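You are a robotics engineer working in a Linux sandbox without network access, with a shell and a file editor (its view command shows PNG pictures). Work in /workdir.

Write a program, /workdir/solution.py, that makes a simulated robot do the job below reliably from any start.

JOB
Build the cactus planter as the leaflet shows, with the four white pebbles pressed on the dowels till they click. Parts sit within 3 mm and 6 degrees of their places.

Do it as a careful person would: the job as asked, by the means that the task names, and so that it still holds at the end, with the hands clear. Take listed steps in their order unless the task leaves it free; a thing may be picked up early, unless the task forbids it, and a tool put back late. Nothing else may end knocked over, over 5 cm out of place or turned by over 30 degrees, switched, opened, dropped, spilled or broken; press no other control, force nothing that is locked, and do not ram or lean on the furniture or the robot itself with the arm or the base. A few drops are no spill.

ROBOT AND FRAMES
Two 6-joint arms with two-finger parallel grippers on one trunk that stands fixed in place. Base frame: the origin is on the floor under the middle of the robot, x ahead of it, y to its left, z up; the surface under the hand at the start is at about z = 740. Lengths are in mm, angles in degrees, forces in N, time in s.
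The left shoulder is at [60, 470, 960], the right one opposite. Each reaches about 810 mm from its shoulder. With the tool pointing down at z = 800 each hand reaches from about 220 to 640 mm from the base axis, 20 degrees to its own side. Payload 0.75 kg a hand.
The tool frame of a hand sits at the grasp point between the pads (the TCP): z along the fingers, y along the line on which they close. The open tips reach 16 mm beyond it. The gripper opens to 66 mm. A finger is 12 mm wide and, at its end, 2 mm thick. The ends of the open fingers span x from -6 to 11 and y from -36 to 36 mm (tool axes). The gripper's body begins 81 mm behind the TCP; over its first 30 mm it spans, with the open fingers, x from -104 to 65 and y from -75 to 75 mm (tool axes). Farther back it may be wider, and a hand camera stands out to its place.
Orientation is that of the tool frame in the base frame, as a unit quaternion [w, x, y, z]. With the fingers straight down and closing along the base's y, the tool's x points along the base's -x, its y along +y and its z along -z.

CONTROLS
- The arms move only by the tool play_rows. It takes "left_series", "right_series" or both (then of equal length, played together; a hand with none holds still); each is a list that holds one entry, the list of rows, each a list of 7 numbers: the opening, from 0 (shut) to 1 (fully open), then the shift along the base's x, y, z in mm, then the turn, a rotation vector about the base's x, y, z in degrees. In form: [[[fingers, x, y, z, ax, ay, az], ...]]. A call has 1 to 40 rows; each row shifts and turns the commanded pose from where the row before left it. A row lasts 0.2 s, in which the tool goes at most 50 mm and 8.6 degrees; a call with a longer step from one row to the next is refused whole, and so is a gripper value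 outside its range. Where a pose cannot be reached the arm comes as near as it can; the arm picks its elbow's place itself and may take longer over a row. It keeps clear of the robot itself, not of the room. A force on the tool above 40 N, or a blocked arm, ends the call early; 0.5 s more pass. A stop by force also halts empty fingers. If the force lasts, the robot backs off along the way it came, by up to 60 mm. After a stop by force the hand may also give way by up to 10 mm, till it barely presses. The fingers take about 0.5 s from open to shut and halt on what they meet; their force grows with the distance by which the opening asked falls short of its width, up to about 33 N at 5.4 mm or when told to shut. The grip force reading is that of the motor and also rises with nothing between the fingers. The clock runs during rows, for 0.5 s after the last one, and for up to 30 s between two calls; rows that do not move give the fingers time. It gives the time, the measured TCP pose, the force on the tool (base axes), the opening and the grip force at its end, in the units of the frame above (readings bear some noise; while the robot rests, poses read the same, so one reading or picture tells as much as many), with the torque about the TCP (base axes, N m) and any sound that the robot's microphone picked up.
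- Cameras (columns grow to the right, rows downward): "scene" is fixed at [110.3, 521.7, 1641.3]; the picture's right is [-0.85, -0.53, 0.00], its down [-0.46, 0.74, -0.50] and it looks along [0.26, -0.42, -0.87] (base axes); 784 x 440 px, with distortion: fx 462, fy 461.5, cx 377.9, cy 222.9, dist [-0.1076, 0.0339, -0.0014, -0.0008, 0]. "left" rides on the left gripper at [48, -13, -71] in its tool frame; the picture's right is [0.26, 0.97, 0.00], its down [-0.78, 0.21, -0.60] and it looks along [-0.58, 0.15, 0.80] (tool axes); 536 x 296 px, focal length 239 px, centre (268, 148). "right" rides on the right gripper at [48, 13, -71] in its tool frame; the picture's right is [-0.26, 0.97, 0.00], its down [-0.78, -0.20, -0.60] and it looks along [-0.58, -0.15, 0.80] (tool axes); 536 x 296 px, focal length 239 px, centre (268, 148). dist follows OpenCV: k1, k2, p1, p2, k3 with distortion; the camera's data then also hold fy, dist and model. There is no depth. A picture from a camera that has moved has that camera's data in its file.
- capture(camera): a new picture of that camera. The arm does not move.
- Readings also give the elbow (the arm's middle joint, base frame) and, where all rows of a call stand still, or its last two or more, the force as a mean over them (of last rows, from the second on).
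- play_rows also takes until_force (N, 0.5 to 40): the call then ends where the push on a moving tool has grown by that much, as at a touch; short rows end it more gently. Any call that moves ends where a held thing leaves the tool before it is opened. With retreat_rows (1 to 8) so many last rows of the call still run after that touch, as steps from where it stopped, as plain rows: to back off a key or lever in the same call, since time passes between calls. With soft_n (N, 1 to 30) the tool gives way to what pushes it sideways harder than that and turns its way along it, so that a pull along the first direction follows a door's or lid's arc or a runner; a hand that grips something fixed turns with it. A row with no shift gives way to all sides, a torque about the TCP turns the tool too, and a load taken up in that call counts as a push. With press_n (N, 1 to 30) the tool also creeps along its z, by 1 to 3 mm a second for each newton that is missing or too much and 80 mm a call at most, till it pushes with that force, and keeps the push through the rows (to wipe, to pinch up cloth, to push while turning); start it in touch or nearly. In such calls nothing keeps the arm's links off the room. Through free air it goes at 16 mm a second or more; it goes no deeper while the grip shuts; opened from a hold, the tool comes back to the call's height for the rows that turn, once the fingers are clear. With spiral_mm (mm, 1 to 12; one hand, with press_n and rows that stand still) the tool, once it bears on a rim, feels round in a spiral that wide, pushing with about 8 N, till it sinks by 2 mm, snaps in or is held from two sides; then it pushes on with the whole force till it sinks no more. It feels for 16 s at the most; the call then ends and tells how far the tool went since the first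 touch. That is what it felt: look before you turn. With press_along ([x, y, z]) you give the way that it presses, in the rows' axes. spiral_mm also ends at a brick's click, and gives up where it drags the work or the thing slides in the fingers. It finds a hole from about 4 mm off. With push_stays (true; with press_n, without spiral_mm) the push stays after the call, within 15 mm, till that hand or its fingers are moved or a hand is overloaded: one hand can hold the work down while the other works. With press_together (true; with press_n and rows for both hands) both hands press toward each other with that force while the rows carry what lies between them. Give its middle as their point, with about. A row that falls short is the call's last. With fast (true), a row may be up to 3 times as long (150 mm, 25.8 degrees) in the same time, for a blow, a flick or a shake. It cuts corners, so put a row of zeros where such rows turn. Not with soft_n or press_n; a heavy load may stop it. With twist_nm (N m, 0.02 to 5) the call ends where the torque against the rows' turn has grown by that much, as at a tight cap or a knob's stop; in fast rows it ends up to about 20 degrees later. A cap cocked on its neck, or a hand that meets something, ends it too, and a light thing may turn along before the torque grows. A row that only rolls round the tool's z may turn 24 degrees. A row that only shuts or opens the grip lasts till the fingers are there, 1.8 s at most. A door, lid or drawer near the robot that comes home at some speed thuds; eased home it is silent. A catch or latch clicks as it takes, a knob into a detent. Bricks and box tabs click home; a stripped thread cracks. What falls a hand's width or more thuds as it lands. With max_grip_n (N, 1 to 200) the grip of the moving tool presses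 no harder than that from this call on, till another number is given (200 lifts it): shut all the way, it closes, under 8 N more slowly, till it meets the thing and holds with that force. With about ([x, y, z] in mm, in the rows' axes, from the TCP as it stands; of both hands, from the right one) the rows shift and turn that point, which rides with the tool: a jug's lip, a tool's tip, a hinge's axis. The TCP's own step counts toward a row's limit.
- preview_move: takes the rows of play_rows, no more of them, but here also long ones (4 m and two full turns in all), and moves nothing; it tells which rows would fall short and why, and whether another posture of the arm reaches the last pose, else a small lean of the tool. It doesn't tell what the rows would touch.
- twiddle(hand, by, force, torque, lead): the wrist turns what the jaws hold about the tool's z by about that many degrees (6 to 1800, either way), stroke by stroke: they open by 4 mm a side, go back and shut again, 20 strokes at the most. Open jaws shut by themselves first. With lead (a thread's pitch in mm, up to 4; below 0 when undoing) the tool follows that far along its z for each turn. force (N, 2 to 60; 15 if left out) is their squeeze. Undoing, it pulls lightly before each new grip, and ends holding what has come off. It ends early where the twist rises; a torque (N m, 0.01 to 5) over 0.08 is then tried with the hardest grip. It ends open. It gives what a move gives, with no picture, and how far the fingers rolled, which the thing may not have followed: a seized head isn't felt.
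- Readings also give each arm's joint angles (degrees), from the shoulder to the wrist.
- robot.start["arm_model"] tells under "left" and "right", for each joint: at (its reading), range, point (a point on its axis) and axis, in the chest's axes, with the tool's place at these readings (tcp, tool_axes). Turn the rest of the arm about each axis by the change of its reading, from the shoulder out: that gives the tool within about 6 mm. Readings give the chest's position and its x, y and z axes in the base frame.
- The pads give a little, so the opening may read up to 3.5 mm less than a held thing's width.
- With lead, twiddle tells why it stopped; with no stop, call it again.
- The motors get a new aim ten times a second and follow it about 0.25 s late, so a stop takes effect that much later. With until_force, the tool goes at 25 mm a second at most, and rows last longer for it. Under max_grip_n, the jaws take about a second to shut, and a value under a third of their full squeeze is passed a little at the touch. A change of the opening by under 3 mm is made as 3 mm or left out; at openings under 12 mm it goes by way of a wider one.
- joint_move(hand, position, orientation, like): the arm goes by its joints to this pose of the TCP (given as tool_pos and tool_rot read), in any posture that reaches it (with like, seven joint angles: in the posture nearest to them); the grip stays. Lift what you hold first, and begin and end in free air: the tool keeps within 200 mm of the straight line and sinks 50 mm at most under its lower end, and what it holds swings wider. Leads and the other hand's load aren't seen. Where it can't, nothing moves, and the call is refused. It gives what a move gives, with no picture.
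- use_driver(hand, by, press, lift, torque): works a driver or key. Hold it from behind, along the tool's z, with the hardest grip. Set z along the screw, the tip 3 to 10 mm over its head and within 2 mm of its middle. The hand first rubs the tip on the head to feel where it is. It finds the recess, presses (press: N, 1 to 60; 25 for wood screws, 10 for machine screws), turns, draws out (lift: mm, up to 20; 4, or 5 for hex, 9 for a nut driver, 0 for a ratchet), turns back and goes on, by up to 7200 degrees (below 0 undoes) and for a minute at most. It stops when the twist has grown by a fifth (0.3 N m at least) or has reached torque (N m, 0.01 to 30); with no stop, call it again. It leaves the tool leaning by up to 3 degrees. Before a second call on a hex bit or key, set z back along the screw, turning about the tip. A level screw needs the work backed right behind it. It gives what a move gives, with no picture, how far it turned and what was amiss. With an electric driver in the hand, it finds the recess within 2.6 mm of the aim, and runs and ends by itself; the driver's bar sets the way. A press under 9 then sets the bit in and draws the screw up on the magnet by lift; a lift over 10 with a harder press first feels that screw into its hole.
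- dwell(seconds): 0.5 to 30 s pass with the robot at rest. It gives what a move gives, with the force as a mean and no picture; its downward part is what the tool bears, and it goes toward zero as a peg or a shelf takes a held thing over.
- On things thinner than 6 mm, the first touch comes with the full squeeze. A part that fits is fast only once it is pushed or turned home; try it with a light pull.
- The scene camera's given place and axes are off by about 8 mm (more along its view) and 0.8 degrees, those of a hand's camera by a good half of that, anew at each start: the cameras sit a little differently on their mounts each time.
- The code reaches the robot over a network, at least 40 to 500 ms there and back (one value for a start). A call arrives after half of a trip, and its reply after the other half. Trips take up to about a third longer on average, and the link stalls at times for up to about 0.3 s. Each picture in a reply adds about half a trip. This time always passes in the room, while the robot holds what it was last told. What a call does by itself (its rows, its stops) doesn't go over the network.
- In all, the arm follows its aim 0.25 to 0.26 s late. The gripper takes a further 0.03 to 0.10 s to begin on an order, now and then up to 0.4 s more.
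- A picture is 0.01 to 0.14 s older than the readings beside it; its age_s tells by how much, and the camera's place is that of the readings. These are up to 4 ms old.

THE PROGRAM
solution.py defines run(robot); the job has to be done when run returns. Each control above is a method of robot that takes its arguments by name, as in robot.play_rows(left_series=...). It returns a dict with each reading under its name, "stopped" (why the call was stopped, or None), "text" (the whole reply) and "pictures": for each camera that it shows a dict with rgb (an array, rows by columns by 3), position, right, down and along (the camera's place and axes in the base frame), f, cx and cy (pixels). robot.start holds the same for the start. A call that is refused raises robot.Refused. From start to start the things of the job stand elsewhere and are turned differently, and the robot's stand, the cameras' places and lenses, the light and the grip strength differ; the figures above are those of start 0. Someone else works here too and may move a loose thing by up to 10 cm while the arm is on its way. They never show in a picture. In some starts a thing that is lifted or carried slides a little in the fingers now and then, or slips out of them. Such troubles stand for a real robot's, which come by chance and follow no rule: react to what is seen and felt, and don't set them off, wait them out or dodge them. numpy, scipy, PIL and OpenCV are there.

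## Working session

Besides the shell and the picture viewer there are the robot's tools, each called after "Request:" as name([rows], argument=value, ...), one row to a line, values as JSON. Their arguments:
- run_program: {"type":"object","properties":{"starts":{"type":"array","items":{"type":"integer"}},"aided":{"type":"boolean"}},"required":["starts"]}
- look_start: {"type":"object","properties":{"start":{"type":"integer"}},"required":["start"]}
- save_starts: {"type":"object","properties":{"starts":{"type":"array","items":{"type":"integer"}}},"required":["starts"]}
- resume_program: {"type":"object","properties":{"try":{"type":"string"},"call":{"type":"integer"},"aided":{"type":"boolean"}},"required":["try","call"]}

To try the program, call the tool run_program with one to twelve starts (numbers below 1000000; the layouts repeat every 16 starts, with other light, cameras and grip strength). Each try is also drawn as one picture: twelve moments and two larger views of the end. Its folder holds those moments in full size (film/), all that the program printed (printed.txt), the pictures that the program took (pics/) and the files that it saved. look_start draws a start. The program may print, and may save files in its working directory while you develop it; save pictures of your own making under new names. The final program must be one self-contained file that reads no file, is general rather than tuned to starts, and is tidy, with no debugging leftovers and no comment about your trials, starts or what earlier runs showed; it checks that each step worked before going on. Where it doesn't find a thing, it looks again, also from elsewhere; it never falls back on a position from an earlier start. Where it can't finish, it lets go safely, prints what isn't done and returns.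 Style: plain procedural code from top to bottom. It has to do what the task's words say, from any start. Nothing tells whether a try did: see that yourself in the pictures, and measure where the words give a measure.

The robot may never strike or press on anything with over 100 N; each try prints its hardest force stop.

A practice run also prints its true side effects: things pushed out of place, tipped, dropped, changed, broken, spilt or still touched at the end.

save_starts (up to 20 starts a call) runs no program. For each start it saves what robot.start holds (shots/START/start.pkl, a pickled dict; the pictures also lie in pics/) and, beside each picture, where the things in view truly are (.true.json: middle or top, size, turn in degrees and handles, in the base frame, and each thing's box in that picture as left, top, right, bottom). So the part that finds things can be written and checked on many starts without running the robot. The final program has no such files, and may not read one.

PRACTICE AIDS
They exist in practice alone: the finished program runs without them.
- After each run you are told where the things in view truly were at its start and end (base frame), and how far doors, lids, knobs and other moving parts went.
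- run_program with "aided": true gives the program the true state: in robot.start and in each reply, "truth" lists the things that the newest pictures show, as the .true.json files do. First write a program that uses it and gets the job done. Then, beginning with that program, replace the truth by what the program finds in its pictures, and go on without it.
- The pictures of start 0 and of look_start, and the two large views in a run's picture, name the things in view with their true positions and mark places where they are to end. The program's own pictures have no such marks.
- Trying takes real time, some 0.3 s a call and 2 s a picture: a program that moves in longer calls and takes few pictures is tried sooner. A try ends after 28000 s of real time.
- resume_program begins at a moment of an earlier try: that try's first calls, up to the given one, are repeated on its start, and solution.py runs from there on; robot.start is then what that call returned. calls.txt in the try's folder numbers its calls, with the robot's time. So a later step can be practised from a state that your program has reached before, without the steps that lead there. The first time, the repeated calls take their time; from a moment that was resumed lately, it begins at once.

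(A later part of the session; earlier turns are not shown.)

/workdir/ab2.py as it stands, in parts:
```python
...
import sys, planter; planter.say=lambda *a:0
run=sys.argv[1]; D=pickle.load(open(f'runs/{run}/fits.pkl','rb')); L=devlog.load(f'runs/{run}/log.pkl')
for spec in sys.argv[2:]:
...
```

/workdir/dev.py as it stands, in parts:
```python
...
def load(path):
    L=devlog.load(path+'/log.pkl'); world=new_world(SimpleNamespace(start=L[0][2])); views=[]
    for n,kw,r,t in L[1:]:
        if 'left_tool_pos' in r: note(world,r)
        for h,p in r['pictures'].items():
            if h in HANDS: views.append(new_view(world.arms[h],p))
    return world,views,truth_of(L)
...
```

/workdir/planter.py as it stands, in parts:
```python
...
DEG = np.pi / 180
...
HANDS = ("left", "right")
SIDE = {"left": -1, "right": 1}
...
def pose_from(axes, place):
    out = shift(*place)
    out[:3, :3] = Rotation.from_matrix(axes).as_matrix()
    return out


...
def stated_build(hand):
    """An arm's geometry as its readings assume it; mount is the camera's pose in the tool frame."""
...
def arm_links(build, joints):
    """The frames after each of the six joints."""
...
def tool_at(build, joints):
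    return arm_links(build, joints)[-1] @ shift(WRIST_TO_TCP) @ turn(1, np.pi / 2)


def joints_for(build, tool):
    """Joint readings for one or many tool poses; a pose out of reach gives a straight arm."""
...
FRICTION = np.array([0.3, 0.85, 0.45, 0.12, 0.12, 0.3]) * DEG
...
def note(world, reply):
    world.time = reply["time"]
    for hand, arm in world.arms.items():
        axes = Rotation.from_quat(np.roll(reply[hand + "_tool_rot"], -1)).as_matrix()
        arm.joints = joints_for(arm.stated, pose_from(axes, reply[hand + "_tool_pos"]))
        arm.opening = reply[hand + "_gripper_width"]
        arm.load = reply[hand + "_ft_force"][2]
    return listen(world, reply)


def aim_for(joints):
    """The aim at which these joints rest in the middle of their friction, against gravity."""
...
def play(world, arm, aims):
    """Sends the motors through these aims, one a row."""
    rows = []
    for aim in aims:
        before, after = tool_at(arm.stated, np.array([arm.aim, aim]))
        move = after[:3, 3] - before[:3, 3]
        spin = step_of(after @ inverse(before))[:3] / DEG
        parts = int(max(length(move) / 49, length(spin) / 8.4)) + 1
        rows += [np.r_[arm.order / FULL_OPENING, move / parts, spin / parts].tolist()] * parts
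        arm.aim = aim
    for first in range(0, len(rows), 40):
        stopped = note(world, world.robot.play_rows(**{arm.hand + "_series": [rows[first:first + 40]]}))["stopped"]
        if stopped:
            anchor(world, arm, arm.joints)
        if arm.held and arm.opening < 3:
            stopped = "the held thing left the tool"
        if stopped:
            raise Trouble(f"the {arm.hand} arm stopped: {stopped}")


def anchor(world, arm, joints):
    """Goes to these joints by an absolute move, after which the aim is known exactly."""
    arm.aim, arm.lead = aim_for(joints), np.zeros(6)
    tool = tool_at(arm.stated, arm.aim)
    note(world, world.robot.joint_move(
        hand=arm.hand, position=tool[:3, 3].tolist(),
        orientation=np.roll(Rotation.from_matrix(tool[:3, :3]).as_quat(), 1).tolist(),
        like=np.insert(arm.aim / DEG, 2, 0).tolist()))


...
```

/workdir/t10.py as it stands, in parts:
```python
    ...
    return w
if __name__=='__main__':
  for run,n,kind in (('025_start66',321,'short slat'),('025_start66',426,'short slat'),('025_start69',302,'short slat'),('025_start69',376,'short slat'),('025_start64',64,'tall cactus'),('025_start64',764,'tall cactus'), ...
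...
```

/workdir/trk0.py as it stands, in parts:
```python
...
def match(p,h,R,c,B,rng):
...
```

```bash
cd /workdir; cat > t17.py <<'E'
from dev import *
import sys,re,collections
def stream(run):
    with open(f'runs/{run}/log.pkl','rb') as f:
        while True:
            try: yield pickle.load(f)
            except (EOFError,pickle.UnpicklingError): return
def track(run):
    B={h:stated_build(h) for h in HANDS}; aim={}
    for n,(name,kw,r,t) in enumerate(stream(run)):
        if name=='joint_move':
            aim[kw['hand']]=pose_from(Rotation.from_quat(np.roll(kw['orientation'],-1)).as_matrix(),kw['position'])
        if name=='play_rows':
            h=[h for h in HANDS if h+'_series' in kw][0]; path=[aim[h]]
            for row in kw[h+'_series'][0]:
                a=aim[h].copy(); a[:3,:3]=Rotation.from_rotvec(np.array(row[4:])*DEG).as_matrix()@a[:3,:3]; a[:3,3]+=row[1:4]; aim[h]=a; path.append(a)
            T=pose_from(Rotation.from_quat(np.roll(r[h+'_tool_rot'],-1)).as_matrix(),r[h+'_tool_pos'])
            q=joints_for(B[h],T); qa=joints_for(B[h],np.array(path))
            yield n,h,q,qa,T,aim[h],r
if __name__=='__main__':
  for run in sys.argv[1:]:
    last={h:0 for h in HANDS}; C=collections.Counter()
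    for n,h,q,qa,T,A,r in track(run):
        e=(qa[-1]-aim_for(q))/DEG; extra=[l for l in r['text'].split('\n') if not re.match(r'(left|right)_|time|chest|truth',l)]
        C[re.sub(r'[-\d.]+','#',' '.join(extra))[:170]]+=1
        big=(abs(e)/(FRICTION/DEG+.6)).max()
        if big>last[h]+.8 and big>1.5: print(run,n,h,'err',e.round(1),'aim max',(qa.max(0)/DEG).round(),'min',(qa.min(0)/DEG).round(),len(qa))
        last[h]=big
    for k,v in C.most_common(8): print('   ',v,k)
E
python t17.py 026_start77 026_start80 026_start85 026_start73 | cut -c1-200
```

```text
026_start77 241 left err [-0.   1.5 -0.7 -0.2  1.2  0.4] aim max [  62.   56.   49.   -8.   63. -142.] min [  62.   55.   49.   -8.   63. -142.] 7
026_start77 466 right err [  5.5  -2.8   5.4 -10.   -5.3  27.3] aim max [ 73.  33. 134.  14.  76.  70.] min [ 40.  13.  99. -50.  40. -99.] 21
026_start77 470 right err [  8.1   1.4  -3.3 -11.    6.1  30.1] aim max [ 74.  21. 124.  -7.  52. 137.] min [ 55.  16. 119. -40.  46. 109.] 14
026_start77 472 right err [  8.3   2.4  -3.  -11.6   6.4  31.2] aim max [ 56.  19. 122.   2.  49. 137.] min [ 48.  16. 119.  -8.  43. 110.] 9
026_start77 474 right err [  8.4   2.2  -2.9 -13.1   6.6  33.3] aim max [ 54.  23. 124.   3.  45. 137.] min [ 46.  18. 121.  -9.  38. 106.] 18
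026_start77 478 right err [  8.1   2.6  -4.1 -12.9   7.3  32.9] aim max [ 54.  24. 122.   2.  41. 142.] min [ 54.  24. 122.   1.  40. 140.] 4
026_start77 481 right err [  8.8  -1.   -1.3 -15.4   0.5  35.5] aim max [ 54.  24. 126.  14.  40. 142.] min [ 46.  15. 122.   1.  33. 109.] 11
026_start77 485 right err [  5.9   1.7  -5.7 -11.4   5.9  27.1] aim max [ 60.  45.  88.  15.  74. 130.] min [45. 27. 57.  6. 60. 99.] 12
026_start77 507 right err [  5.7  -0.4  -3.8 -12.5   1.6  27.7] aim max [ 53.  41.  84.  22.  60. 134.] min [ 48.  33.  77.  12.  54. 109.] 12
026_start77 513 right err [ 5.5 -0.9 -0.4 -9.4 -0.9 23.3] aim max [56. 39. 70.  3. 72. 96.] min [56. 39. 70.  0. 71. 89.] 5
026_start77 527 right err [ 5.6 -1.4  1.2 -8.9 -2.3 22.5] aim max [56. 39. 70. 21. 79. 89.] min [45. 36. 67. -0. 71. 59.] 24
026_start77 542 right err [ 5.7 -1.3  1.8 -9.  -2.9 22.6] aim max [56. 39. 70. 22. 79. 89.] min [45. 36. 67. -0. 71. 59.] 25
026_start77 590 right err [-0.9 -7.4  8.9  4.5 -8.6 14. ] aim max [ -9.  10. 106.  26.  97. -18.] min [-18. -15. 100.  -2.  87. -30.] 12
026_start77 592 right err [ 1.4 -8.4  7.3  2.8 -8.3 16.4] aim max [  8.  15. 101.  26. 105.  -1.] min [ -9.   1.  93.   8.  97. -32.] 11
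026_start77 596 right err [ 4.1 -5.3  2.  -9.9 -2.6 21.9] aim max [ 15.  31.  84.  44. 108.  96.] min [-19.  18.  74.  -5.  71.  22.] 23
026_start77 598 right err [  4.3  -2.1  -3.  -12.    4.1  25.1] aim max [-18.  22.  87.  53.  73. 128.] min [-23.   6.  82.  30.  66.  77.] 12
026_start77 602 right err [ 30.5 -18.4  37.4  -7.7 -42.   27.8] aim max [ 50.  47.  54.  37. 123.  60.] min [21. 31. 19. 29. 84. 34.] 14
026_start77 604 right err [ 28.1  -7.   38.1   0.4 -78.5   5.4] aim max [ 50.  48.  54.  39. 123.  60.] min [21. 30. 19. 31. 48. 33.] 19
026_start77 608 right err [  52.3  -22.5   61.1  -81.   -46.7 -147.1] aim max [ 71.  48.  82.  36. 124.  46.] min [  20.   16.   20.  -44.   78. -117.] 38
026_start77 611 right err [  21.   -16.7   52.3  -77.1  -65.6 -176.4] aim max [  40.   36.   72.  -22.   75. -104.] min [  35.   32.   60.  -40.   60. -147.] 12
026_start77 614 right err [  34.9  -15.1   36.3  -62.7  -62.4 -146.4] aim max [ 54.  35.  58. -16.  74. -94.] min [  48.   33.   51.  -27.   63. -119.] 9
026_start77 616 right err [  35.3   -8.3    2.9  -65.9  -27.7 -160.8] aim max [ 54.  54.  57.  35. 133.  23.] min [  19.   33.   11.  -27.   63. -119.] 41
026_start77 617 right err [  39.5  -13.7   15.   -79.3  -41.8 -212.5] aim max [  37.   47.   30.    4.   93. -105.] min [  32.   47.   28.   -8.   82. -152.] 11
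026_start77 622 right err [ -45.6  -35.8   33.1  -26.6   56.2 -193.5] aim max [ -4.  61. 107.  69. 147.  57.] min [ -18.  -15.   11.   -7.   86. -109.] 33
026_start77 630 right err [ 19.4   9.9  -2.1 -19.   -1.8 -17.9] aim max [ 56.  42.  71.  23.  83. 110.] min [56. 39. 70. 15. 81. 97.] 5
026_start77 663 right err [ 19.9   8.7   0.8 -22.3 -12.7 -10.2] aim max [56. 58. 72. 22. 66. 77.] min [56. 57. 71. 17. 65. 77.] 6
026_start77 664 right err [ 19.7   9.2   2.5 -23.  -14.   -8.7] aim max [56. 59. 72. 17. 65. 77.] min [56. 58. 72. 12. 65. 77.] 6
026_start77 667 right err [ 13.5   5.2   0.3 -18.5   1.2 -27.2] aim max [56. 56. 74. 53. 81. 95.] min [37. 44. 70. 33. 68. 77.] 14
026_start77 669 right err [ 17.   13.6  -8.2 -18.   16.9  -7.4] aim max [ 56.  39.  71.  26.  72. 134.] min [ 43.  36.  70.  -0.  71. 126.] 23
026_start77 670 right err [ 19.   11.9  -3.7 -18.8   4.2 -13.8] aim max [ 56.  39.  71.  15.  81. 134.] min [ 56.  38.  70.   0.  71. 110.] 7
026_start77 672 right err [ 19.5   8.5  -1.4 -19.7  -5.7 -19.6] aim max [56. 44. 70. 28. 83. 97.] min [56. 42. 70. 23. 83. 88.] 5
026_start77 709 right err [ 21.    8.6   2.8 -23.  -13.5  -7.6] aim max [56. 60. 72. 13. 63. 77.] min [56. 60. 72.  9. 63. 77.] 6
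026_start77 713 right err [ 17.   13.7  -8.2 -18.   17.2  -7.3] aim max [ 56.  39.  72.  27.  71. 134.] min [ 42.  36.  70.  -0.  70. 125.] 24
026_start77 714 right err [ 19.   11.9  -3.7 -18.7   4.3 -13.7] aim max [ 56.  39.  71.  15.  81. 134.] min [ 56.  38.  70.   0.  71. 110.] 7
026_start77 752 right err [ 21.3   8.6   3.1 -22.8 -13.2  -7.5] aim max [56. 60. 72. 13. 64. 77.] min [56. 59. 72.  9. 63. 77.] 6
026_start77 754 right err [ 13.5   5.3  -0.1 -18.8   1.1 -26.4] aim max [56. 56. 74. 53. 80. 94.] min [37. 44. 70. 33. 68. 77.] 14
026_start77 755 right err [  -2.9  -57.8   82.9  -58.9  -38.4 -101.1] aim max [ 37.  44. 107.  70.  87. 117.] min [-18. -15.  74.  -0.  79. -18.] 28
026_start77 781 left err [ 0.2  1.  -1.3 -0.   1.4  0.3] aim max [  53.   34.   71.  -23.   63. -112.] min [  35.   34.   57.  -29.   60. -135.] 12
026_start77 783 left err [ 0.4  2.2 -3.2  0.   2.3 -0.3] aim max [  53.   48.   57.   -4.   82. -112.] min [  37.   34.   29.  -23.   63. -138.] 8
026_start77 788 right err [   8.4  -38.2   84.8  -36.9  -27.3 -107.1] aim max [ -6.  41. 106.  57. 124.  78.] min [-18. -15.  28.  -0.  87. -18.] 24
026_start77 796 right err [  3.1 -41.4  70.5 -31.3 -56.8  40.4] aim max [-12.  45.  87.  65. 121. 136.] min [-27.   6.  18.  35.  66.  89.] 23
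026_start77 800 right err [ 59.3 -18.9  42.8 -37.3 -40.2 -50.5] aim max [ 44.  47.  54.  66. 122.  95.] min [-14.  30.  15.  31.  84.  43.] 26
026_start77 802 right err [ 57.9  -4.5  36.  -34.6 -74.6 -51.5] aim max [ 43.  48.  66.  66. 122.  95.] min [-14.  21.  14.  31.  48.  43.] 30
026_start77 806 right err [  64.4  -16.9   49.9  -79.2  -34.8 -169.9] aim max [ 71.  49.  78.  66. 124.  95.] min [-15.   6.  12. -13.  88. -74.] 41
026_start77 807 right err [  82.3  -22.4   66.2 -102.3  -45.4 -219.3] aim max [ 66.  31.  82. -13.  88. -74.] min [  48.   26.   66.  -36.   78. -123.] 14
026_start77 810 right err [  48.   -16.9   56.8 -100.2  -64.  -239.7] aim max [ 32.  35.  72. -11.  74. -90.] min [  21.   32.   59.  -33.   60. -143.] 14
026_start77 813 right err [  68.1  -14.7   42.5  -99.5  -61.6 -213.9] aim max [ 52.  36.  58. -12.  76. -73.] min [  38.   33.   49.  -33.   63. -118.] 13
026_start77 816 right err [  53.8   -3.6   18.8  -84.   -43.7 -244.8] aim max [ 38.  47.  30.   2.  91. -93.] min [  26.   47.   26.  -16.   82. -147.] 13
026_start77 856 right err [ 18.1  23.  -24.8 -18.5  -9.9   0.3] aim max [57. 62. 67. 46. 46. 70.] min [57. 61. 67. 41. 45. 70.] 6
026_start77 857 right err [ 17.9  23.7 -24.3 -19.2  -9.5   1.1] aim max [57. 63. 68. 41. 45. 70.] min [57. 62. 67. 36. 45. 70.] 6
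026_start77 864 right err [ 18.9  23.4 -20.3 -11.1  -0.2  -8.5] aim max [ 57.  43.  67.  20.  73. 135.] min [ 57.  41.  67.   0.  71. 111.] 7
026_start77 893 right err [ 18.1  23.4 -24.3 -18.7  -9.4   1. ] aim max [57. 63. 68. 41. 45. 69.] min [57. 62. 67. 37. 44. 69.] 6
026_start77 895 right err [ 17.8  24.4 -23.3 -19.7  -8.5   2.8] aim max [57. 64. 69. 33. 44. 69.] min [57. 64. 68. 29. 43. 69.] 6
026_start77 930 right err [ 19.5  21.5 -24.9 -18.6  -9.5   2.8] aim max [57. 63. 68. 42. 45. 69.] min [57. 63. 67. 38. 44. 69.] 6
026_start77 932 right err [ 19.4  22.3 -23.9 -20.6  -9.6   4.4] aim max [57. 65. 69. 34. 43. 69.] min [57. 64. 68. 31. 42. 69.] 6
026_start77 935 right err [  7.  -39.2  57.1 -32.2 -38.4 -62.3] aim max [ 38.  35. 107.  68.  87.  95.] min [-18. -15.  93.  -0.  59. -18.] 26
026_start77 972 right err [ 43.   -3.1  39.2 -40.6 -25.7 -11.8] aim max [ 16.  25.  93.  33. 125.  49.] min [-23.   1.  48.  -3. 100.   3.] 21
026_start77 974 right err [  7.5  -9.2  41.3  -0.6 -54.7  36.9] aim max [ 16.  26.  84.  39. 123.  94.] min [-27.  18.  45.  -3.  71.  42.] 20
026_start77 976 right err [ 21.  -21.   44.4  -2.4 -59.8  87.3] aim max [ -7.  26.  87.  40. 124. 144.] min [-28.   6.  44.  38.  66.  60.] 23
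026_start77 980 right err [ 75.5   5.   12.   -4.8 -42.   -6.6] aim max [ 47.  34.  69.  39. 125.  55.] min [-27.  15.  42.  30.  84.  47.] 32
026_start77 982 right err [ 74.3  16.4  12.5  -4.7 -78.1  -7.7] aim max [ 46.  44.  84.  40. 124.  55.] min [-27.   7.  42.  35.  48.  44.] 38
026_start77 984 right err [ 99.7  -9.8  22.5 -36.1 -29.9 -14.9] aim max [ 70.  44.  88.  41. 125.  55.] min [-27.   9.  42.   4.  48.  41.] 37
026_start77 986 right err [  80.6   -2.1   33.5  -60.1  -38.6 -136.3] aim max [ 70.  27.  91.  39. 125.  53.] min [-28.  -7.  42. -20.  88. -80.] 41
026_start77 987 right err [ 100.    -2.1   38.8  -73.3  -47.6 -166.7] aim max [ 71.  26.  82. -20.  88. -80.] min [  50.   26.   74.  -35.   78. -114.] 12
026_start77 990 right err [  61.2    5.9   28.   -70.2  -65.6 -183.9] aim max [  32.   34.   72.  -22.   70. -104.] min [  23.   33.   67.  -33.   60. -133.] 10
026_start77 996 right err [100.8  22.8  13.9 -42.2 -36.5  30.5] aim max [ 41.  48.  43.  -7.  92. -96.] min [  26.   34.   29.  -16.   82. -148.] 13
026_start77 1000 right err [ 42.3 -40.9  90.9 -26.6 -31.3 160.8] aim max [ -5.  23. 107.  26. 117. -18.] min [ -60.  -15.   20.   -6.   84. -176.] 32
026_start77 1001 right err [  0.1   0.2  -0.7  -0.    0.4 185.2] aim max [-18.  26. 106.  27. 118.   7.] min [ -60.  -15.   15.   -4.   87. -175.] 41
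026_start77 1003 right err [128.2  22.6  45.3 -66.2 -56.5 -16.5] aim max [78. 53. 63. -4. 93. 71.] min [  1.  37.  37. -44.  59. -50.] 33
026_start77 1006 right err [122.2  28.4  38.7 -75.9 -57.9  67.2] aim max [ 75.  55.  54. -11.  85.  29.] min [ 29.  46.  40. -31.  65.   6.] 17
026_start77 1032 left err [ 0.1  0.6 -0.5  0.3  1.1 -0.2] aim max [71. 28. 82.  3. 96. 38.] min [  63.   18.   63.  -36.   78. -110.] 27
026_start77 1038 left err [ 0.1  1.9 -3.1 -0.1  2.7 -0.4] aim max [  61.   48.   57.  -16.   82. -110.] min [  42.   34.   29.  -25.   63. -140.] 10
026_start77 1067 right err [ 0.3  1.6 -1.9  0.   1.  -0.1] aim max [  52.   48.   57.   -7.   82. -115.] min [  32.   34.   29.  -22.   63. -149.] 10
026_start77 1300 left err [-0.1  1.1 -1.   0.5  1.4 -0.1] aim max [52. 41. 88. 16. 77.  0.] min [ 41.  25.  59.  -0.  49. -94.] 16
026_start77 1322 left err [ 0.3 -1.2  0.5 -1.4 -0.6  1.8] aim max [52. 24. 97.  8. 49. 74.] min [51. 20. 87. -1. 34.  1.] 16
026_start77 1346 left err [ 0.1  0.8 -0.9  0.4  1.2 -0.4] aim max [67. 28. 82. -0. 96. 59.] min [  65.   18.   63.  -42.   78. -108.] 29
026_start77 1352 left err [ 0.4  2.4 -4.   0.1  3.  -0.3] aim max [  49.   48.   57.   -8.   82. -119.] min [  31.   34.   29.  -24.   63. -141.] 10
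    417 right joints allow a turn about the tool's z of: [#, #]
    290 left joints allow a turn about the tool's z of: [#, #]
    150 right joints allow a turn about the tool's z of: [#, #] stops so far: #
    94 left joints allow a turn about the tool's z of: [#, #] stops so far: #
    53 right hand out of reach, approached as far as the arm can: row # (row #: joint # at its end (# is at the shoulder); short by # mm and # degrees) right joints allow a turn
    5 right hand out of reach, approached as far as the arm can: row # (row #: the arm is stretched; short by # mm and # degrees) right joints allow a turn about the tool's z o
    2 right hand out of reach, approached as far as the arm can: row # (row #: the arm would meet the robot's body; short by # mm and # degrees) right joints allow a turn about
    2 right hand out of reach, approached as far as the arm can: row # (row #: joint #, #, # at its end (# is at the shoulder); short by # mm and # degrees) right joints allow 
026_start80 377 left err [ 0.   1.6  1.7  0.1 -0.5 -0.4] aim max [ 40.  51.  54.   2.  78. 102.] min [ 40.  50.  54.   2.  78. 102.] 6
026_start80 593 left err [ 0.2  5.7 -1.3 -0.1  0.2  2.8] aim max [ 75.  52. 103.   2.  87. 155.] min [ 61.  41.  55. -96.  69.  55.] 30
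026_start80 625 left err [-0.7  1.9  3.7  1.5 -4.7 -3.4] aim max [ 69.  51.  84.  10.  82. 143.] min [ 46.  24.  79. -99.  44.  74.] 21
026_start80 629 left err [-0.5  0.   5.  -1.  -6.1 -0.2] aim max [52. 35. 84.  2. 66.  2.] min [ 49.  26.  64.  -6.  44. -71.] 16
026_start80 687 right err [ 0.5 -0.7  2.2  0.2 -1.4 -0.4] aim max [ 60.  53.  40.   9.  76. -11.] min [ 44.  50.  33.   3.  69. -29.] 13
026_start80 690 right err [ 0.1  3.1 -5.4 -0.2  3.3 -0. ] aim max [ 54.  68.  16.   5.  82. -17.] min [ 54.  66.  15.   5.  78. -18.] 8
026_start80 693 right err [ 0.1  2.7 -4.5 -0.1  2.4  0.1] aim max [ 54.  68.  15.   5.  77. -18.] min [ 54.  68.  15.   5.  77. -18.] 4
026_start80 695 right err [ 0.1  2.8 -4.9 -0.   2.7  0.1] aim max [ 54.  68.  15.   6.  77. -18.] min [ 54.  68.  15.   6.  76. -18.] 4
026_start80 698 right err [ 0.5  3.  -4.4 -0.6  2.6  0.3] aim max [ 54.  69.  15.   6.  77. -18.] min [ 54.  69.  15.   5.  75. -19.] 27
026_start80 736 right err [ 0.5 -0.7 -1.  -1.2  0.9  1.3] aim max [54. 45. 71.  3. 70. 74.] min [51. 34. 50. -4. 49.  0.] 16
026_start80 739 left err [-0.4 -0.1  7.8 -0.4 -6.8 -1.5] aim max [ 47.  44. 106.   2.  92. -18.] min [-18. -15.  52.   0.  83. -78.] 23
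026_start80 749 left err [-0.4 -0.7  8.5 -0.2 -6.6 -3.4] aim max [50. 50. 77. 17. 86.  2.] min [ 40.  32.  43.   2.  56. -89.] 16
026_start80 757 left err [-0.3  2.1  3.6  0.  -4.9 -2.6] aim max [ 46.  50.  58.  13.  64. -50.] min [ 46.  49.  58.  13.  64. -51.] 4
026_start80 764 left err [-0.2 -0.6  4.6  0.1 -4.9 -1.9] aim max [ 46.  52.  58.  12.  67. -48.] min [ 46.  48.  55.  12.  62. -50.] 7
026_start80 765 left err [-0.2 -0.6  4.4 -0.  -5.5 -2.1] aim max [ 46.  48.  57.  12.  72. -47.] min [ 46.  47.  52.  11.  66. -49.] 19
026_start80 830 right err [ 0.6  1.  -1.3 -2.1  0.4  1.6] aim max [45. 44. 54. 39. 84. 58.] min [42. 31. 53. 30. 48. 45.] 10
026_start80 840 right err [ 0.4  3.7 -6.8  0.7  4.4 -0.9] aim max [  51.   48.   57.   -8.   82. -121.] min [  39.   34.   29.  -28.   63. -153.] 8
026_start80 902 right err [ 0.8 -1.  -1.1 -1.1  1.2  2. ] aim max [ 17.  26.  84.  41. 100. 109.] min [-26.  18.  82.  -1.  71.  41.] 22
026_start80 920 right err [ 0.3  2.8 -5.4  1.   3.7 -1.2] aim max [  56.   48.   59.  -11.   82. -115.] min [  37.   34.   29.  -28.   62. -138.] 10
026_start80 964 right err [ 0.4 -1.2 -0.7 -1.2  1.2  1.4] aim max [  9.  26.  84.  41. 100. 102.] min [-27.  18.  82.   1.  71.  48.] 20
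026_start80 982 right err [ 0.   3.  -5.7  1.   3.9 -1.3] aim max [  59.   48.   58.  -10.   82. -113.] min [  42.   34.   29.  -34.   62. -153.] 9
026_start80 1034 right err [ 0.8  0.6 -0.4 -1.9 -0.2  1.7] aim max [43. 44. 54. 35. 84. 57.] min [39. 31. 53. 34. 48. 42.] 10
026_start80 1040 right err [ 0.5  0.9 -1.9  1.3  2.6 -1.3] aim max [  62.   34.   82.  -30.   78. -120.] min [  33.   28.   71.  -45.   60. -142.] 11
< truncated lines 109-169 >
...  37.7  -39.5 -139. ] aim max [115.  41. 142.   0. 106.  54.] min [ 21. -67.  71. -36.  48. -82.] 33
026_start85 933 left err [-0.  -1.1  3.9 -0.  -2.4 -0.3] aim max [  54.   48.   57.   -6.   82. -121.] min [  39.   34.   29.  -30.   63. -143.] 8
026_start85 944 right err [-149.2   89.9  -58.7   82.2  -40.1   43.3] aim max [123.  26. 141.  43. 111. 107.] min [-24. -68.  82. -37.  71.  21.] 41
026_start85 945 right err [-182.2   92.8  -59.8   79.1  -60.1   14.2] aim max [-24.  20.  84.  44.  71. 107.] min [-26.  19.  83.  43.  71. 107.] 4
026_start85 948 right err [-156.3   82.3  -56.8   69.3  -60.3   41.8] aim max [ 25.   8.  99.  31.  80. 128.] min [-12. -10.  86.  16.  66. 119.] 12
026_start85 951 right err [-144.4  106.7 -101.4   56.6  -27.9  -86.3] aim max [ 28.  34.  43.  31. 109.  44.] min [ 26.  33.  42.  30. 109.  44.] 4
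026_start85 953 right err [221.4 102.7 -90.8  50.9 -56.4 -88.4] aim max [166.  34. 141.  37. 135. 126.] min [ 27. -68.  42. -25.  75.  20.] 36
026_start85 960 right err [-110.4  102.6  -64.4  -17.1  -62.4 -234. ] aim max [162.  28. 144.  -2. 133. 107.] min [  65.  -72.   63.  -45.   74. -109.] 35
026_start85 962 right err [ 218.9   90.2  -62.9  -27.9  -73.8 -255.4] aim max [170.  28. 144. -20. 138. 117.] min [  58.  -72.   81.  -45.   67. -109.] 41
026_start85 965 right err [ 66.6  36.6 -31.  -16.7 -27.5 247.6] aim max [ 35.  34. 145.   4. 147. 170.] min [-154.  -73.   71.  -36.   52. -135.] 41
026_start85 967 right err [-101.6  107.2  -89.     7.4  -62.6 -222.5] aim max [  53.   34.   61.  -29.   67. -108.] min [  43.   29.   57.  -31.   63. -122.] 7
026_start85 969 right err [ 220.   101.7 -101.4    3.9  -51.6 -266.2] aim max [150.  34. 144. -16. 123.  94.] min [  48.  -69.   45.  -38.   52. -123.] 41
026_start85 973 right err [ 143.6   97.1  -74.6   -7.6  -59.9 -282. ] aim max [ -11.   22.   75.  -12.   87. -114.] min [ -13.   21.   74.  -12.   86. -115.] 4
026_start85 976 right err [ 149.3   59.6  -43.1   18.2  -55.2 -166.3] aim max [-18. -13. 118.   0. 104.  34.] min [-57. -31. 106.  -2.  87. -18.] 16
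026_start85 980 right err [ 195.4  126.   -99.    31.7  -60.9 -128.1] aim max [159.  52. 153.   0. 122. 103.] min [ 18. -76.  53. -42.  35.  -2.] 41
026_start85 981 right err [ 196.7  125.2  -98.5   31.7  -59.6 -127.1] aim max [18. 52. 53.  0. 75. -2.] min [18. 52. 53.  0. 75. -2.] 2
026_start85 983 right err [ 196.5  123.6  -97.1   31.4  -60.  -207.5] aim max [177.  52. 153.   8. 130. 123.] min [ 18. -73.  53. -33.  38. -82.] 41
026_start85 988 right err [ 144.    59.4  -44.9   20.8  -54.7 -162. ] aim max [-18. -13. 123.   0. 100.  37.] min [-77. -36. 106. -12.  87. -18.] 19
026_start85 1016 left err [ 0.  -1.   3.1 -0.1 -1.4  0.1] aim max [  58.   48.   57.  -14.   82. -109.] min [  31.   34.   29.  -29.   63. -147.] 12
026_start85 1022 right err [ 146.6   82.9  -50.1   47.8  -44.5 -163.1] aim max [-16.  10. 112.  26. 107.  15.] min [-48.  -8. 101.  15.  97. -22.] 12
026_start85 1025 right err [ 168.8   76.2  -58.1   31.9  -39.  -149. ] aim max [ 10.   3. 110.  12. 115.  38.] min [-41. -19.  93.   1. 104.  -4.] 16
026_start85 1028 right err [191.  104.  -71.1  39.1 -36.9 -65.6] aim max [ 17.  26.  90.   1. 105.  62.] min [ -3.  15.  82.  -2. 100.  51.] 8
026_start85 1031 right err [-58.8  51.6 -67.9 -25.6  52.7 200.8] aim max [-25.  20.  92.  45.  79. 112.] min [-44.   7.  83.  34.  71. 112.] 9
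026_start85 1036 right err [ -73.6   52.2 -110.3  101.7   70.1  -10.6] aim max [ 36.  34. 147.  34. 109. 138.] min [-12. -37.  42.  18.  27.  32.] 31
026_start85 1040 right err [-63.9  62.  -99.2 103.1   8.7 -10.4] aim max [108.  44. 150.  36.  84.  62.] min [ 42. -16.  53. -65.  35.  17.] 41
026_start85 1044 right err [ -47.5   45.3  -71.1   26.4   38.8 -159.8] aim max [108.  28. 150.   3.  96.  43.] min [  62.  -15.   63.  -66.   41. -112.] 31
026_start85 1046 right err [ -76.4   51.2  -81.1   35.7   20.6 -177.1] aim max [107.  34. 149. -27.  78.  42.] min [  33.  -16.   71.  -66.   35. -130.] 32
026_start85 1050 right err [ -77.1   65.9 -123.    52.7   42.6 -195. ] aim max [108.  48. 149. -14.  82.  43.] min [  32.  -15.   29.  -66.   33. -148.] 32
026_start85 1060 right err [ -91.1   68.3  -97.4   67.3   35.  -128.9] aim max [107.  52. 150.   0.  75.  44.] min [ 18. -15.  53. -65.  22. -82.] 34
026_start85 1090 left err [ 0.1 -0.6  2.   0.2 -1.1 -0.1] aim max [  55.   48.   57.   -9.   82. -103.] min [  42.   34.   29.  -23.   63. -150.] 9
026_start85 1102 right err [-40.6  84.9 -76.   70.2  37.1  79.4] aim max [ 34.  20. 112.  48.  71. 109.] min [-22.   5.  83.  -1.  58.  83.] 18
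026_start85 1104 right err [-107.9   78.   -68.2   91.1  -35.1   53.7] aim max [ 18.  20. 158.  48.  71. 124.] min [-22. -63.  83. -21.  32.  31.] 41
026_start85 1105 right err [-101.8   88.2  -78.3   98.7  -22.6   72.4] aim max [ -4.   8.  96.  37.  66. 140.] min [ -8.  -2.  86.  29.  61. 124.] 7
026_start85 1109 right err [ -65.7  111.4 -111.3   97.   -18.8  -27.9] aim max [109.  34. 161.  35. 109.  78.] min [ 35. -75.  42. -59.  54.  23.] 32
026_start85 1115 right err [ -39.1  106.3  -83.2   17.   -24.  -192.4] aim max [110.  28. 163.   5. 103.  76.] min [  70.  -76.   63.  -61.   68. -114.] 38
026_start85 1118 right err [ -65.9  112.2  -93.2   31.8  -28.7 -222.3] aim max [ 56.  34. 102. -28.  74. -75.] min [  28.   -3.   71.  -39.   60. -152.] 12
026_start85 1123 right err [  18.1  129.5 -140.6    5.8   50.  -147.6] aim max [ 51.  48. 165.  -5.  82.  25.] min [  27.  -70.   29.  -56.   23. -148.] 41
026_start85 1128 right err [   6.4  134.6 -115.6    4.1   41.7  -74.9] aim max [ 19.  51. 168.  25.  87.  -9.] min [-18. -83.  54.  -2.  32. -82.] 31
026_start85 1130 right err [   3.9  135.6 -117.6    8.    42.4    0.7] aim max [ 19.  52. 168.  49.  75.   3.] min [  5. -84.  53. -13.  15. -86.] 35
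026_start85 1167 right err [-28.   94.3 -69.5  33.   64.6 -17.6] aim max [ 12.  10. 168.  27.  97.  -5.] min [-18. -80. 101.  -5.  35. -35.] 24
026_start85 1169 right err [  2.9  88.  -77.5   7.2  71.7   8.6] aim max [ 16.  10. 168.  28. 104.   1.] min [-15. -81.  93. -10.  36. -41.] 26
026_start85 1173 right err [-40.1 105.8 -88.2  48.8  38.4  98.9] aim max [ 37.  26. 169.  43. 100.  94.] min [-27. -84.  82. -42.  36.  14.] 39
026_start85 1175 right err [-19.4  72.1 -65.4  24.7  26.2 114.9] aim max [ 22.  20. 170.  43.  71. 110.] min [-27. -84.  83. -19.  25. -11.] 41
026_start85 1176 right err [-11.6  45.5 -73.   26.7  55.9 121.9] aim max [ -6.   8. 106.  31.  66. 141.] min [-15. -14.  86.  19.  59. 110.] 10
026_start85 1178 right err [  65.    80.1 -134.1  -56.    69.   175.7] aim max [ 25.  34. 155.  31. 109. 141.] min [-15. -35.  42.  -0.  13.  20.] 34
026_start85 1180 right err [  86.8   78.2 -123.1  -47.7   43.7  200. ] aim max [ 46.  34. 174.  84. 109.  68.] min [ -39.  -46.   42.    2.   20. -126.] 34
026_start85 1189 right err [  64.6   77.1 -105.7 -132.8   27.1    4.6] aim max [  36.   34.   87.  -16.   60. -136.] min [  25.   22.   71.  -34.   57. -137.] 7
026_start85 1192 right err [  81.7   78.  -119.8 -130.4   30.4   19.1] aim max [  54.   34.   71.  -16.   63. -122.] min [  44.   25.   57.  -31.   59. -124.] 6
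026_start85 1195 right err [  63.7   91.8 -148.  -103.5   48.    -5.1] aim max [  34.   48.   33.   -3.   82. -146.] min [  32.   46.   29.   -5.   81. -146.] 4
026_start85 1202 right err [  56.9   97.2 -125.1  -91.4   35.4  135.3] aim max [ 19.  52. 176. 113.  75.  -1.] min [ -36.  -45.   52.    0.   14. -155.] 35
026_start85 1204 right err [  56.9   97.  -125.4  -91.6   35.3  215.4] aim max [ 18.  52. 176. 169.  76. 174.] min [ -39.  -46.   52.  -34.    5. -154.] 37
026_start85 1208 right err [  54.3   90.2 -105.7  -83.4   11.9  102.3] aim max [ 16.  45. 176. 138.  51. -34.] min [ -39.  -46.   72.    9.    9. -166.] 30
026_start85 1211 right err [ 38.4  31.4 -17.3  56.7 -17.3  12.5] aim max [   2.  -13.  160.  151.   23. -125.] min [  -6.  -24.  160.  143.   20. -169.] 41
026_start85 1212 right err [ 14.   38.2 -15.5  84.9   7.4 -29.2] aim max [  3. -12. 160. 151.  20. -65.] min [   2.  -13.  160.  151.   20. -125.] 41
026_start85 1213 right err [ 15.   33.9 -10.2 107.6   1.5 -39.1] aim max [  3. -12. 160. 151.  20.  -5.] min [  3. -12. 160. 151.  20. -65.] 41
026_start85 1216 right err [ 24.8  26.6  -7.5  96.6 -11.1  92.4] aim max [  5.  -8. 160. 151.  19. 169.] min [  4. -11. 157. 151.  18. 116.] 41
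026_start85 1217 right err [ 15.1  31.4 -10.8 102.1   1.7  79. ] aim max [  5.  -7. 157. 151.  18. 165.] min [  5.  -8. 157. 151.  17. 105.] 41
026_start85 1219 right err [ 35.7  27.5 -17.7  56.2 -17.7 140. ] aim max [  6.  -6. 157. 151.  17.  45.] min [  5.  -7. 156. 151.  17. -15.] 41
026_start85 1221 right err [ 36.6  34.9 -14.2  81.  -23.1  41.1] aim max [  6.  -6. 156. 151.  17. -75.] min [   6.   -6.  155.  151.   16. -135.] 41
026_start85 1223 right err [  3.9  34.  -44.9  -3.7  18.5  95.7] aim max [ 16.  48. 133.  81.  48. -35.] min [  11.   11.   72.    9.   11. -104.] 31
026_start85 1224 right err [  1.2  31.8 -43.6  -6.4  16.   96.7] aim max [16. 52. 72. 31. 48. -2.] min [ 15.  48.  72.   9.  27. -35.] 10
026_start85 1225 right err [  1.3  33.4 -43.3 -26.8   3.7 123.2] aim max [ 16.  57.  73. 103.  27.  -2.] min [ 15.  52.  72.  31.  14. -53.] 7
026_start85 1227 right err [   1.9   41.9  -43.  -279.2   22.2   37.9] aim max [ 16.  66.  74. 161.  33. -98.] min [  16.   62.   72. -179.   23. -137.] 6
026_start85 1247 left err [-0.2 -1.2  1.6  0.1 -0.7 -0.5] aim max [ 47.  34.  54.  39. 109.  60.] min [28. 31. 42. 36. 84. 46.] 10
026_start85 1355 right err [-0.  -0.3 -0.3  1.8  0.1 -1.6] aim max [  52.   35.  106. -129.   24.  -31.] min [  52.   27.  105. -140.   20.  -43.] 10
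    344 left joints allow a turn about the tool's z of: [#, #]
    316 right joints allow a turn about the tool's z of: [#, #]
    89 right joints allow a turn about the tool's z of: [#, #] stops so far: #, the hardest at # N
    86 right hand out of reach, approached as far as the arm can: row # (row #: the arm would meet the robot's body; short by # mm and # degrees) right joints allow a turn about
    33 right hand out of reach, approached as far as the arm can: row # (row #: the arm can't take that pose from this posture; short by # mm and # degrees) right joints allow a
    29 right hand out of reach, approached as far as the arm can: row # (row #: joint # at its end (# is at the shoulder); short by # mm and # degrees) right joints allow a turn
    19 left joints allow a turn about the tool's z of: [#, #] stops so far: #, the hardest at # N
    3 right joints allow a turn about the tool's z of: [#, #] heard: snap
026_start73 172 left err [ 0.2  0.3  1.1  0.  -1.1 -0.4] aim max [ 63.  53.  90.   9.  79. -15.] min [ 50.  26.  35.   7.  48. -26.] 12
026_start73 326 left err [-0.1  3.3 -4.6 -0.1  2.   0.5] aim max [67. 68. 78.  7. 92. -8.] min [ 49.  35.  16.   4.  61. -28.] 12
026_start73 617 right err [-0.1  1.4 -1.9 -0.   1.4  0.1] aim max [ 67.  54.  56.   5. 100. 138.] min [ 50.  42.  32.  -3.  79. 122.] 10
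026_start73 646 right err [-0.1  2.  -2.7 -0.1  1.6 -0.4] aim max [ 57.  64.  40.  -4. 108. 128.] min [ 54.  51.  21. -13.  93. 126.] 15
026_start73 648 right err [-0.1  2.8 -3.7 -0.3  2.4 -0.3] aim max [ 57.  64.  22. -13. 107. 128.] min [ 57.  64.  22. -13. 107. 127.] 4
026_start73 654 right err [-0.1  1.8 -2.6  0.1  1.4 -0.4] aim max [ 57.  65.  22. -13. 107. 127.] min [ 57.  65.  22. -13. 106. 127.] 4
026_start73 659 right err [ 0.1  3.6 -2.7  0.8  1.4 -0.9] aim max [ 57.  69.  22. -12. 105. 128.] min [ 57.  68.  22. -13. 105. 127.] 5
026_start73 661 right err [ 0.2  3.7 -1.7  1.3  0.7 -0.8] aim max [ 57.  69.  22. -12. 104. 127.] min [ 57.  69.  22. -12. 104. 127.] 4
026_start73 665 right err [ 0.3  5.6 -2.   1.2  0.8 -0.6] aim max [ 57.  71.  22. -11. 104. 127.] min [ 57.  70.  22. -12. 104. 127.] 7
026_start73 669 right err [ 0.2  1.7 -5.4  0.1  3.  -1. ] aim max [ 57.  71.  22. -11. 114. 127.] min [ 57.  66.  15. -13. 104. 125.] 11
026_start73 703 right err [-0.1  2.1 -3.   0.1  1.7 -0.2] aim max [ 63.  52.  63.   6.  89. 134.] min [ 40.  37.  36.   4.  75. 112.] 13
026_start73 748 left err [ 0.1  1.9 -2.3  0.2  1.  -0.1] aim max [  54.   48.   57.   -7.   82. -113.] min [  35.   34.   29.  -24.   63. -156.] 10
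026_start73 777 right err [-0.3  2.2 -2.7  0.7  1.1 -1. ] aim max [  60.   48.   57.   -6.   82. -112.] min [  32.   34.   29.  -25.   63. -153.] 12
026_start73 786 right err [-0.1  1.9 -1.8  0.2  1.3  0. ] aim max [12. 41. 93. -1. 71. 93.] min [  3.  29.  70. -17.  44.  -3.] 16
026_start73 801 right err [-0.1  2.3 -3.2  0.1  1.6 -0.3] aim max [ 66.  48.  52.  -1.  89. 144.] min [ 43.  43.  42.  -1.  84. 121.] 13
026_start73 828 right err [-0.1  2.  -2.5 -0.1  1.3 -0. ] aim max [ 53.  52.  60.   5.  79. 132.] min [34. 42. 48. -2. 56. 74.] 11
026_start73 926 right err [ 0.1  2.9 -0.1 -0.4 -0.8  1.9] aim max [ 78.  50.  95. -19.  77.  37.] min [ 39.  30.  60. -63.  34. -57.] 37
026_start73 1031 right err [ 0.6  1.9  0.8  0.5 -2.4  0.3] aim max [ 72.  38. 116.   2.  81. -67.] min [  9.  12.  82. -64.  71. -88.] 22
026_start73 1049 right err [ 0.3  1.6  0.9  0.4 -2.5  0. ] aim max [ 56.  30. 133.  16.  63. 136.] min [ 26.  -1.  82. -23.  52. -53.] 40
026_start73 1077 right err [ 0.7  1.2  0.5 -1.4 -2.1  2.3] aim max [ 44.  25. 113.  -1.  59.  78.] min [ 38.  13.  98. -13.  43.  39.] 12
026_start73 1089 right err [ 0.4  1.7  0.9  0.2 -2.5  0.4] aim max [ 50.  23. 108.  13.  59.  36.] min [ 40.  14.  92. -11.  41. -58.] 22
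026_start73 1115 right err [ 0.4  0.2  1.   0.3 -2.5  0.6] aim max [ 45.  39.  79.  13.  72. -61.] min [ 38.  29.  66.  12.  65. -68.] 8
026_start73 1143 right err [ 0.3  0.1  1.2 -0.2 -2.   0.7] aim max [54. 40. 59. -0. 87. 79.] min [53. 37. 55. -1. 84. -3.] 16
026_start73 1147 right err [ 0.3  0.2  1.2 -0.3 -2.6  0.9] aim max [ 52.  41.  93.   8.  87. -23.] min [ 49.  20.  54.  -1.  48. -84.] 15
026_start73 1180 right err [ 0.8 -1.2  3.4  0.1 -2.9  0.9] aim max [ 54.  40. 107.   0.  88.  79.] min [-18. -15.  55.  -1.  86. -18.] 22
026_start73 1223 right err [ 0.7 -0.6  4.9 -1.1 -3.4 -1.4] aim max [ 28.  34.  86.  41. 109. 136.] min [-12.   6.  42.  31.  66.  53.] 23
026_start73 1237 right err [ 0.5  0.3  4.1  0.2 -2.7  1.1] aim max [  57.   48.   57.  -10.   82. -105.] min [  36.   34.   29.  -25.   63. -161.] 10
    620 right joints allow a turn about the tool's z of: [#, #]
    258 left joints allow a turn about the tool's z of: [#, #]
    2 left joints allow a turn about the tool's z of: [#, #] heard: snap
    2 right joints allow a turn about the tool's z of: [#, #] heard: snap
    1 right joints allow a turn about the tool's z of: [#, #] stopped in row # (right hand): the held thing left the tool; the commanded pose is now the measured one
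    1 right hand out of reach, approached as far as the arm can: row # (row #: the arm would meet the robot's body; short by # mm and # degrees) right joints allow a turn about
```

```bash
cd /workdir; cat > t18.py <<'E'
from t17 import *
for run in sys.argv[1:]:
    k=0; fresh={h:True for h in HANDS}
    for n,h,q,qa,T,A,r in track(run):
        m=re.search(r'out of reach.*?\(row (\d+): (.*?); short by ([\d.]+) mm and ([\d.]+) deg',r['text'])
        if r['stopped']: fresh[h]=True
        elif m and fresh[h]:
            i=int(m[1]); tl=tool_at(stated_build(h),qa[i]); print(run[4:],n,h,'row',i,'/',len(qa)-1,m[2][:28],m[3],m[4],'q',(qa[i]/DEG).round().astype(int),'tcp',tl[:3,3].round().astype(int),'z',tl[:3,2].round(1),'x',tl[:3,0].round(1)); k+=1
            if float(m[3])>8: fresh[h]=False
E
python t18.py $(ls runs | grep '^02[3456]') | cut -c1-190 | head -50
```

```text
Traceback (most recent call last):
  File "/workdir/t18.py", line 4, in <module>
    for n,h,q,qa,T,A,r in track(run):
                          ~~~~~^^^^^
  File "/workdir/t17.py", line 14, in track
    h=[h for h in HANDS if h+'_series' in kw][0]; path=[aim[h]]
                                                        ~~~^^^
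KeyError: 'left'
```

```bash
cd /workdir; python t18.py $(ls runs | grep '^02[56]') | cut -c1-190 | head -40
```

```text
start64 838 left row 22 / 25 the arm would meet the robot 16.0 2.0 q [ 76  39  80 -12  59   1] tcp [220 -10 817] z [ 0.2  0.  -1. ] x [-0.2  1.  -0. ]
start65 295 right row 3 / 4 joint 2 at its end (1 is at  4.0 1.0 q [ 29  70  41  -6 116  44] tcp [ 449 -272  764] z [-0.6 -0.4 -0.7] x [-0.8  0.4  0.5]
start65 1293 right row 1 / 31 joint 2 at its end (1 is at  9.0 0.0 q [ 35  64  24 -30  77  67] tcp [ 643 -173  880] z [ 0.5 -0.2 -0.8] x [-0.7  0.4 -0.5]
start65 1410 left row 2 / 9 the arm would meet the other 21.0 3.0 q [44 35 53 34 76 56] tcp [ 397   -5 1025] z [-0.2 -0.6 -0.8] x [-0.9 -0.2  0.3]
start73 926 right row 34 / 36 the arm would meet the robot 11.0 0.0 q [ 78  37  95 -63  75 -52] tcp [320 -83 864] z [ 0.8 -0.3 -0.5] x [ 0.5 -0.1  0.9]
start77 466 right row 16 / 20 the arm would meet the robot 8.0 7.0 q [ 70  15 131 -45  43  55] tcp [ 253 -216  812] z [ 0.5 -0.2 -0.9] x [-0.6 -0.8 -0.2]
start77 600 right row 20 / 23 joint 5 at its end (1 is at  7.0 3.0 q [ 23  34  43  29 108  39] tcp [ 469 -191 1068] z [-0.3  0.4 -0.9] x [-0.9  0.1  0.3]
start77 602 right row 1 / 13 joint 5 at its end (1 is at  10.0 5.0 q [ 23  39  34  32 115  34] tcp [ 472 -193 1071] z [-0.4  0.4 -0.9] x [-0.9 -0.1  0.4]
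start80 593 left row 26 / 29 the arm would meet the robot 20.0 0.0 q [ 74  50  99 -96  86 154] tcp [371  95 848] z [ 1.   0.2 -0. ] x [ 0.  -0.1 -1. ]
start80 689 right row 14 / 14 joint 2 at its end (1 is at  5.0 0.0 q [ 54  66  16   5  81 -17] tcp [432  66 878] z [ 0.1  0.3 -1. ] x [-0.3 -0.9 -0.3]
start85 698 right row 29 / 33 the arm would meet the robot 20.0 6.0 q [ 79  31 107 -83  64 -47] tcp [321 -63 886] z [ 0.9  0.  -0.4] x [0.4 0.  0.9]
```

```bash
cd /workdir; cat > t19.py <<'E'
from t17 import *
good=[];bad=[]
for run in sys.argv[1:]:
    fresh={h:True for h in HANDS}
    for n,h,q,qa,T,A,r in track(run):
        m=re.search(r'out of reach.*?\(row (\d+): (.*?); short by ([\d.]+) mm and ([\d.]+) deg',r['text'])
        B=stated_build(h)
        if r['stopped']: fresh[h]=True
        elif m and fresh[h]:
            fresh[h]=False; first=int(re.search(r'can: rows? (\d+)',r['text'])[1])
            if 'body' in m[2]: bad.append((h,qa[first])); good+=[(h,x) for x in qa[:first]]; print(re.search(r'out of reach.*',r['text'])[0][:150])
        elif fresh[h]: good+=[(h,x) for x in qa[::2]]
pickle.dump((good,bad),open('v/body.pkl','wb'))
E
python t19.py $(ls runs | grep '^02[56]'); cat > t20.py <<'E'
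from dev import *
good,bad=pickle.load(open('v/body.pkl','rb'))
def W(L):
    out=[]
    for h in HANDS:
        q=np.array([x for hh,x in L if hh==h]); w=arm_links(stated_build(h),q)[4][:,:3,3]*[1,-SIDE[h],1]; out.append(np.c_[w,q/DEG])
    return np.vstack(out)
G=W(good);Bd=W(bad); print(Bd.round())
for y in range(-100,400,40):
    s=G[(G[:,1]>=y)&(G[:,1]<y+40)]
    if len(s): print(y,len(s),s[s[:,0].argmin()].round())
E
python t20.py
```

```text
out of reach, approached as far as the arm can: row 22 (row 22: the arm would meet the robot's body; short by 16.0 mm and 2.0 degrees)
out of reach, approached as far as the arm can: row 34 (row 34: the arm would meet the robot's body; short by 11.0 mm and 0.0 degrees)
out of reach, approached as far as the arm can: row 16 (row 16: the arm would meet the robot's body; short by 8.0 mm and 7.0 degrees)
out of reach, approached as far as the arm can: row 26 (row 26: the arm would meet the robot's body; short by 20.0 mm and 0.0 degrees)
out of reach, approached as far as the arm can: row 29 (row 29: the arm would meet the robot's body; short by 20.0 mm and 6.0 degrees)
[[ 183.  -11. 1013.   76.   39.   80.  -12.   59.    1.]
 [ 173.   64.  849.   74.   50.   99.  -96.   86.  154.]
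 [ 156.   29.  965.   78.   37.   95.  -63.   75.  -52.]
 [ 161.  185.  987.   70.   15.  131.  -45.   43.   55.]
 [ 138.   70.  965.   79.   31.  107.  -83.   64.  -47.]]
-100 73 [ 189.  -72. 1045.   77.   49.   55.  -34.   62.   73.]
-60 2393 [ 197.  -31. 1035.   75.   41.   71.  -30.   40. -119.]
-20 4573 [ 206.   20. 1172.   72.   24.   74.  -22.   86.  -49.]
20 12214 [151.  28. 997.  78.  33.  94. -62.  77. -56.]
60 8068 [154.  66. 967.  77.  32. 105. -79.  66. -52.]
100 7872 [ 234.  120. 1039.   64.   19.  109.   14.   23.  158.]
140 5121 [177. 179. 988.  68.  16. 129. -40.  46.  43.]
180 4101 [251. 216. 984.  53.  17. 128. -32.  45. -26.]
220 2861 [236. 240. 972.  53.  16. 134. -42.  49. 137.]
260 1963 [ 220.  268. 1027.   52.    1.  139.  -47.   20. -101.]
300 1932 [ 268.  331. 1038.   34.   -2.  140.    2.   35.   -8.]
340 2537 [ 337.  345. 1047.   24.    5.  128.  -15.   52.  -47.]
380 2191 [ 326.  394. 1024.   16.    5.  135.    2.   37.   82.]
```

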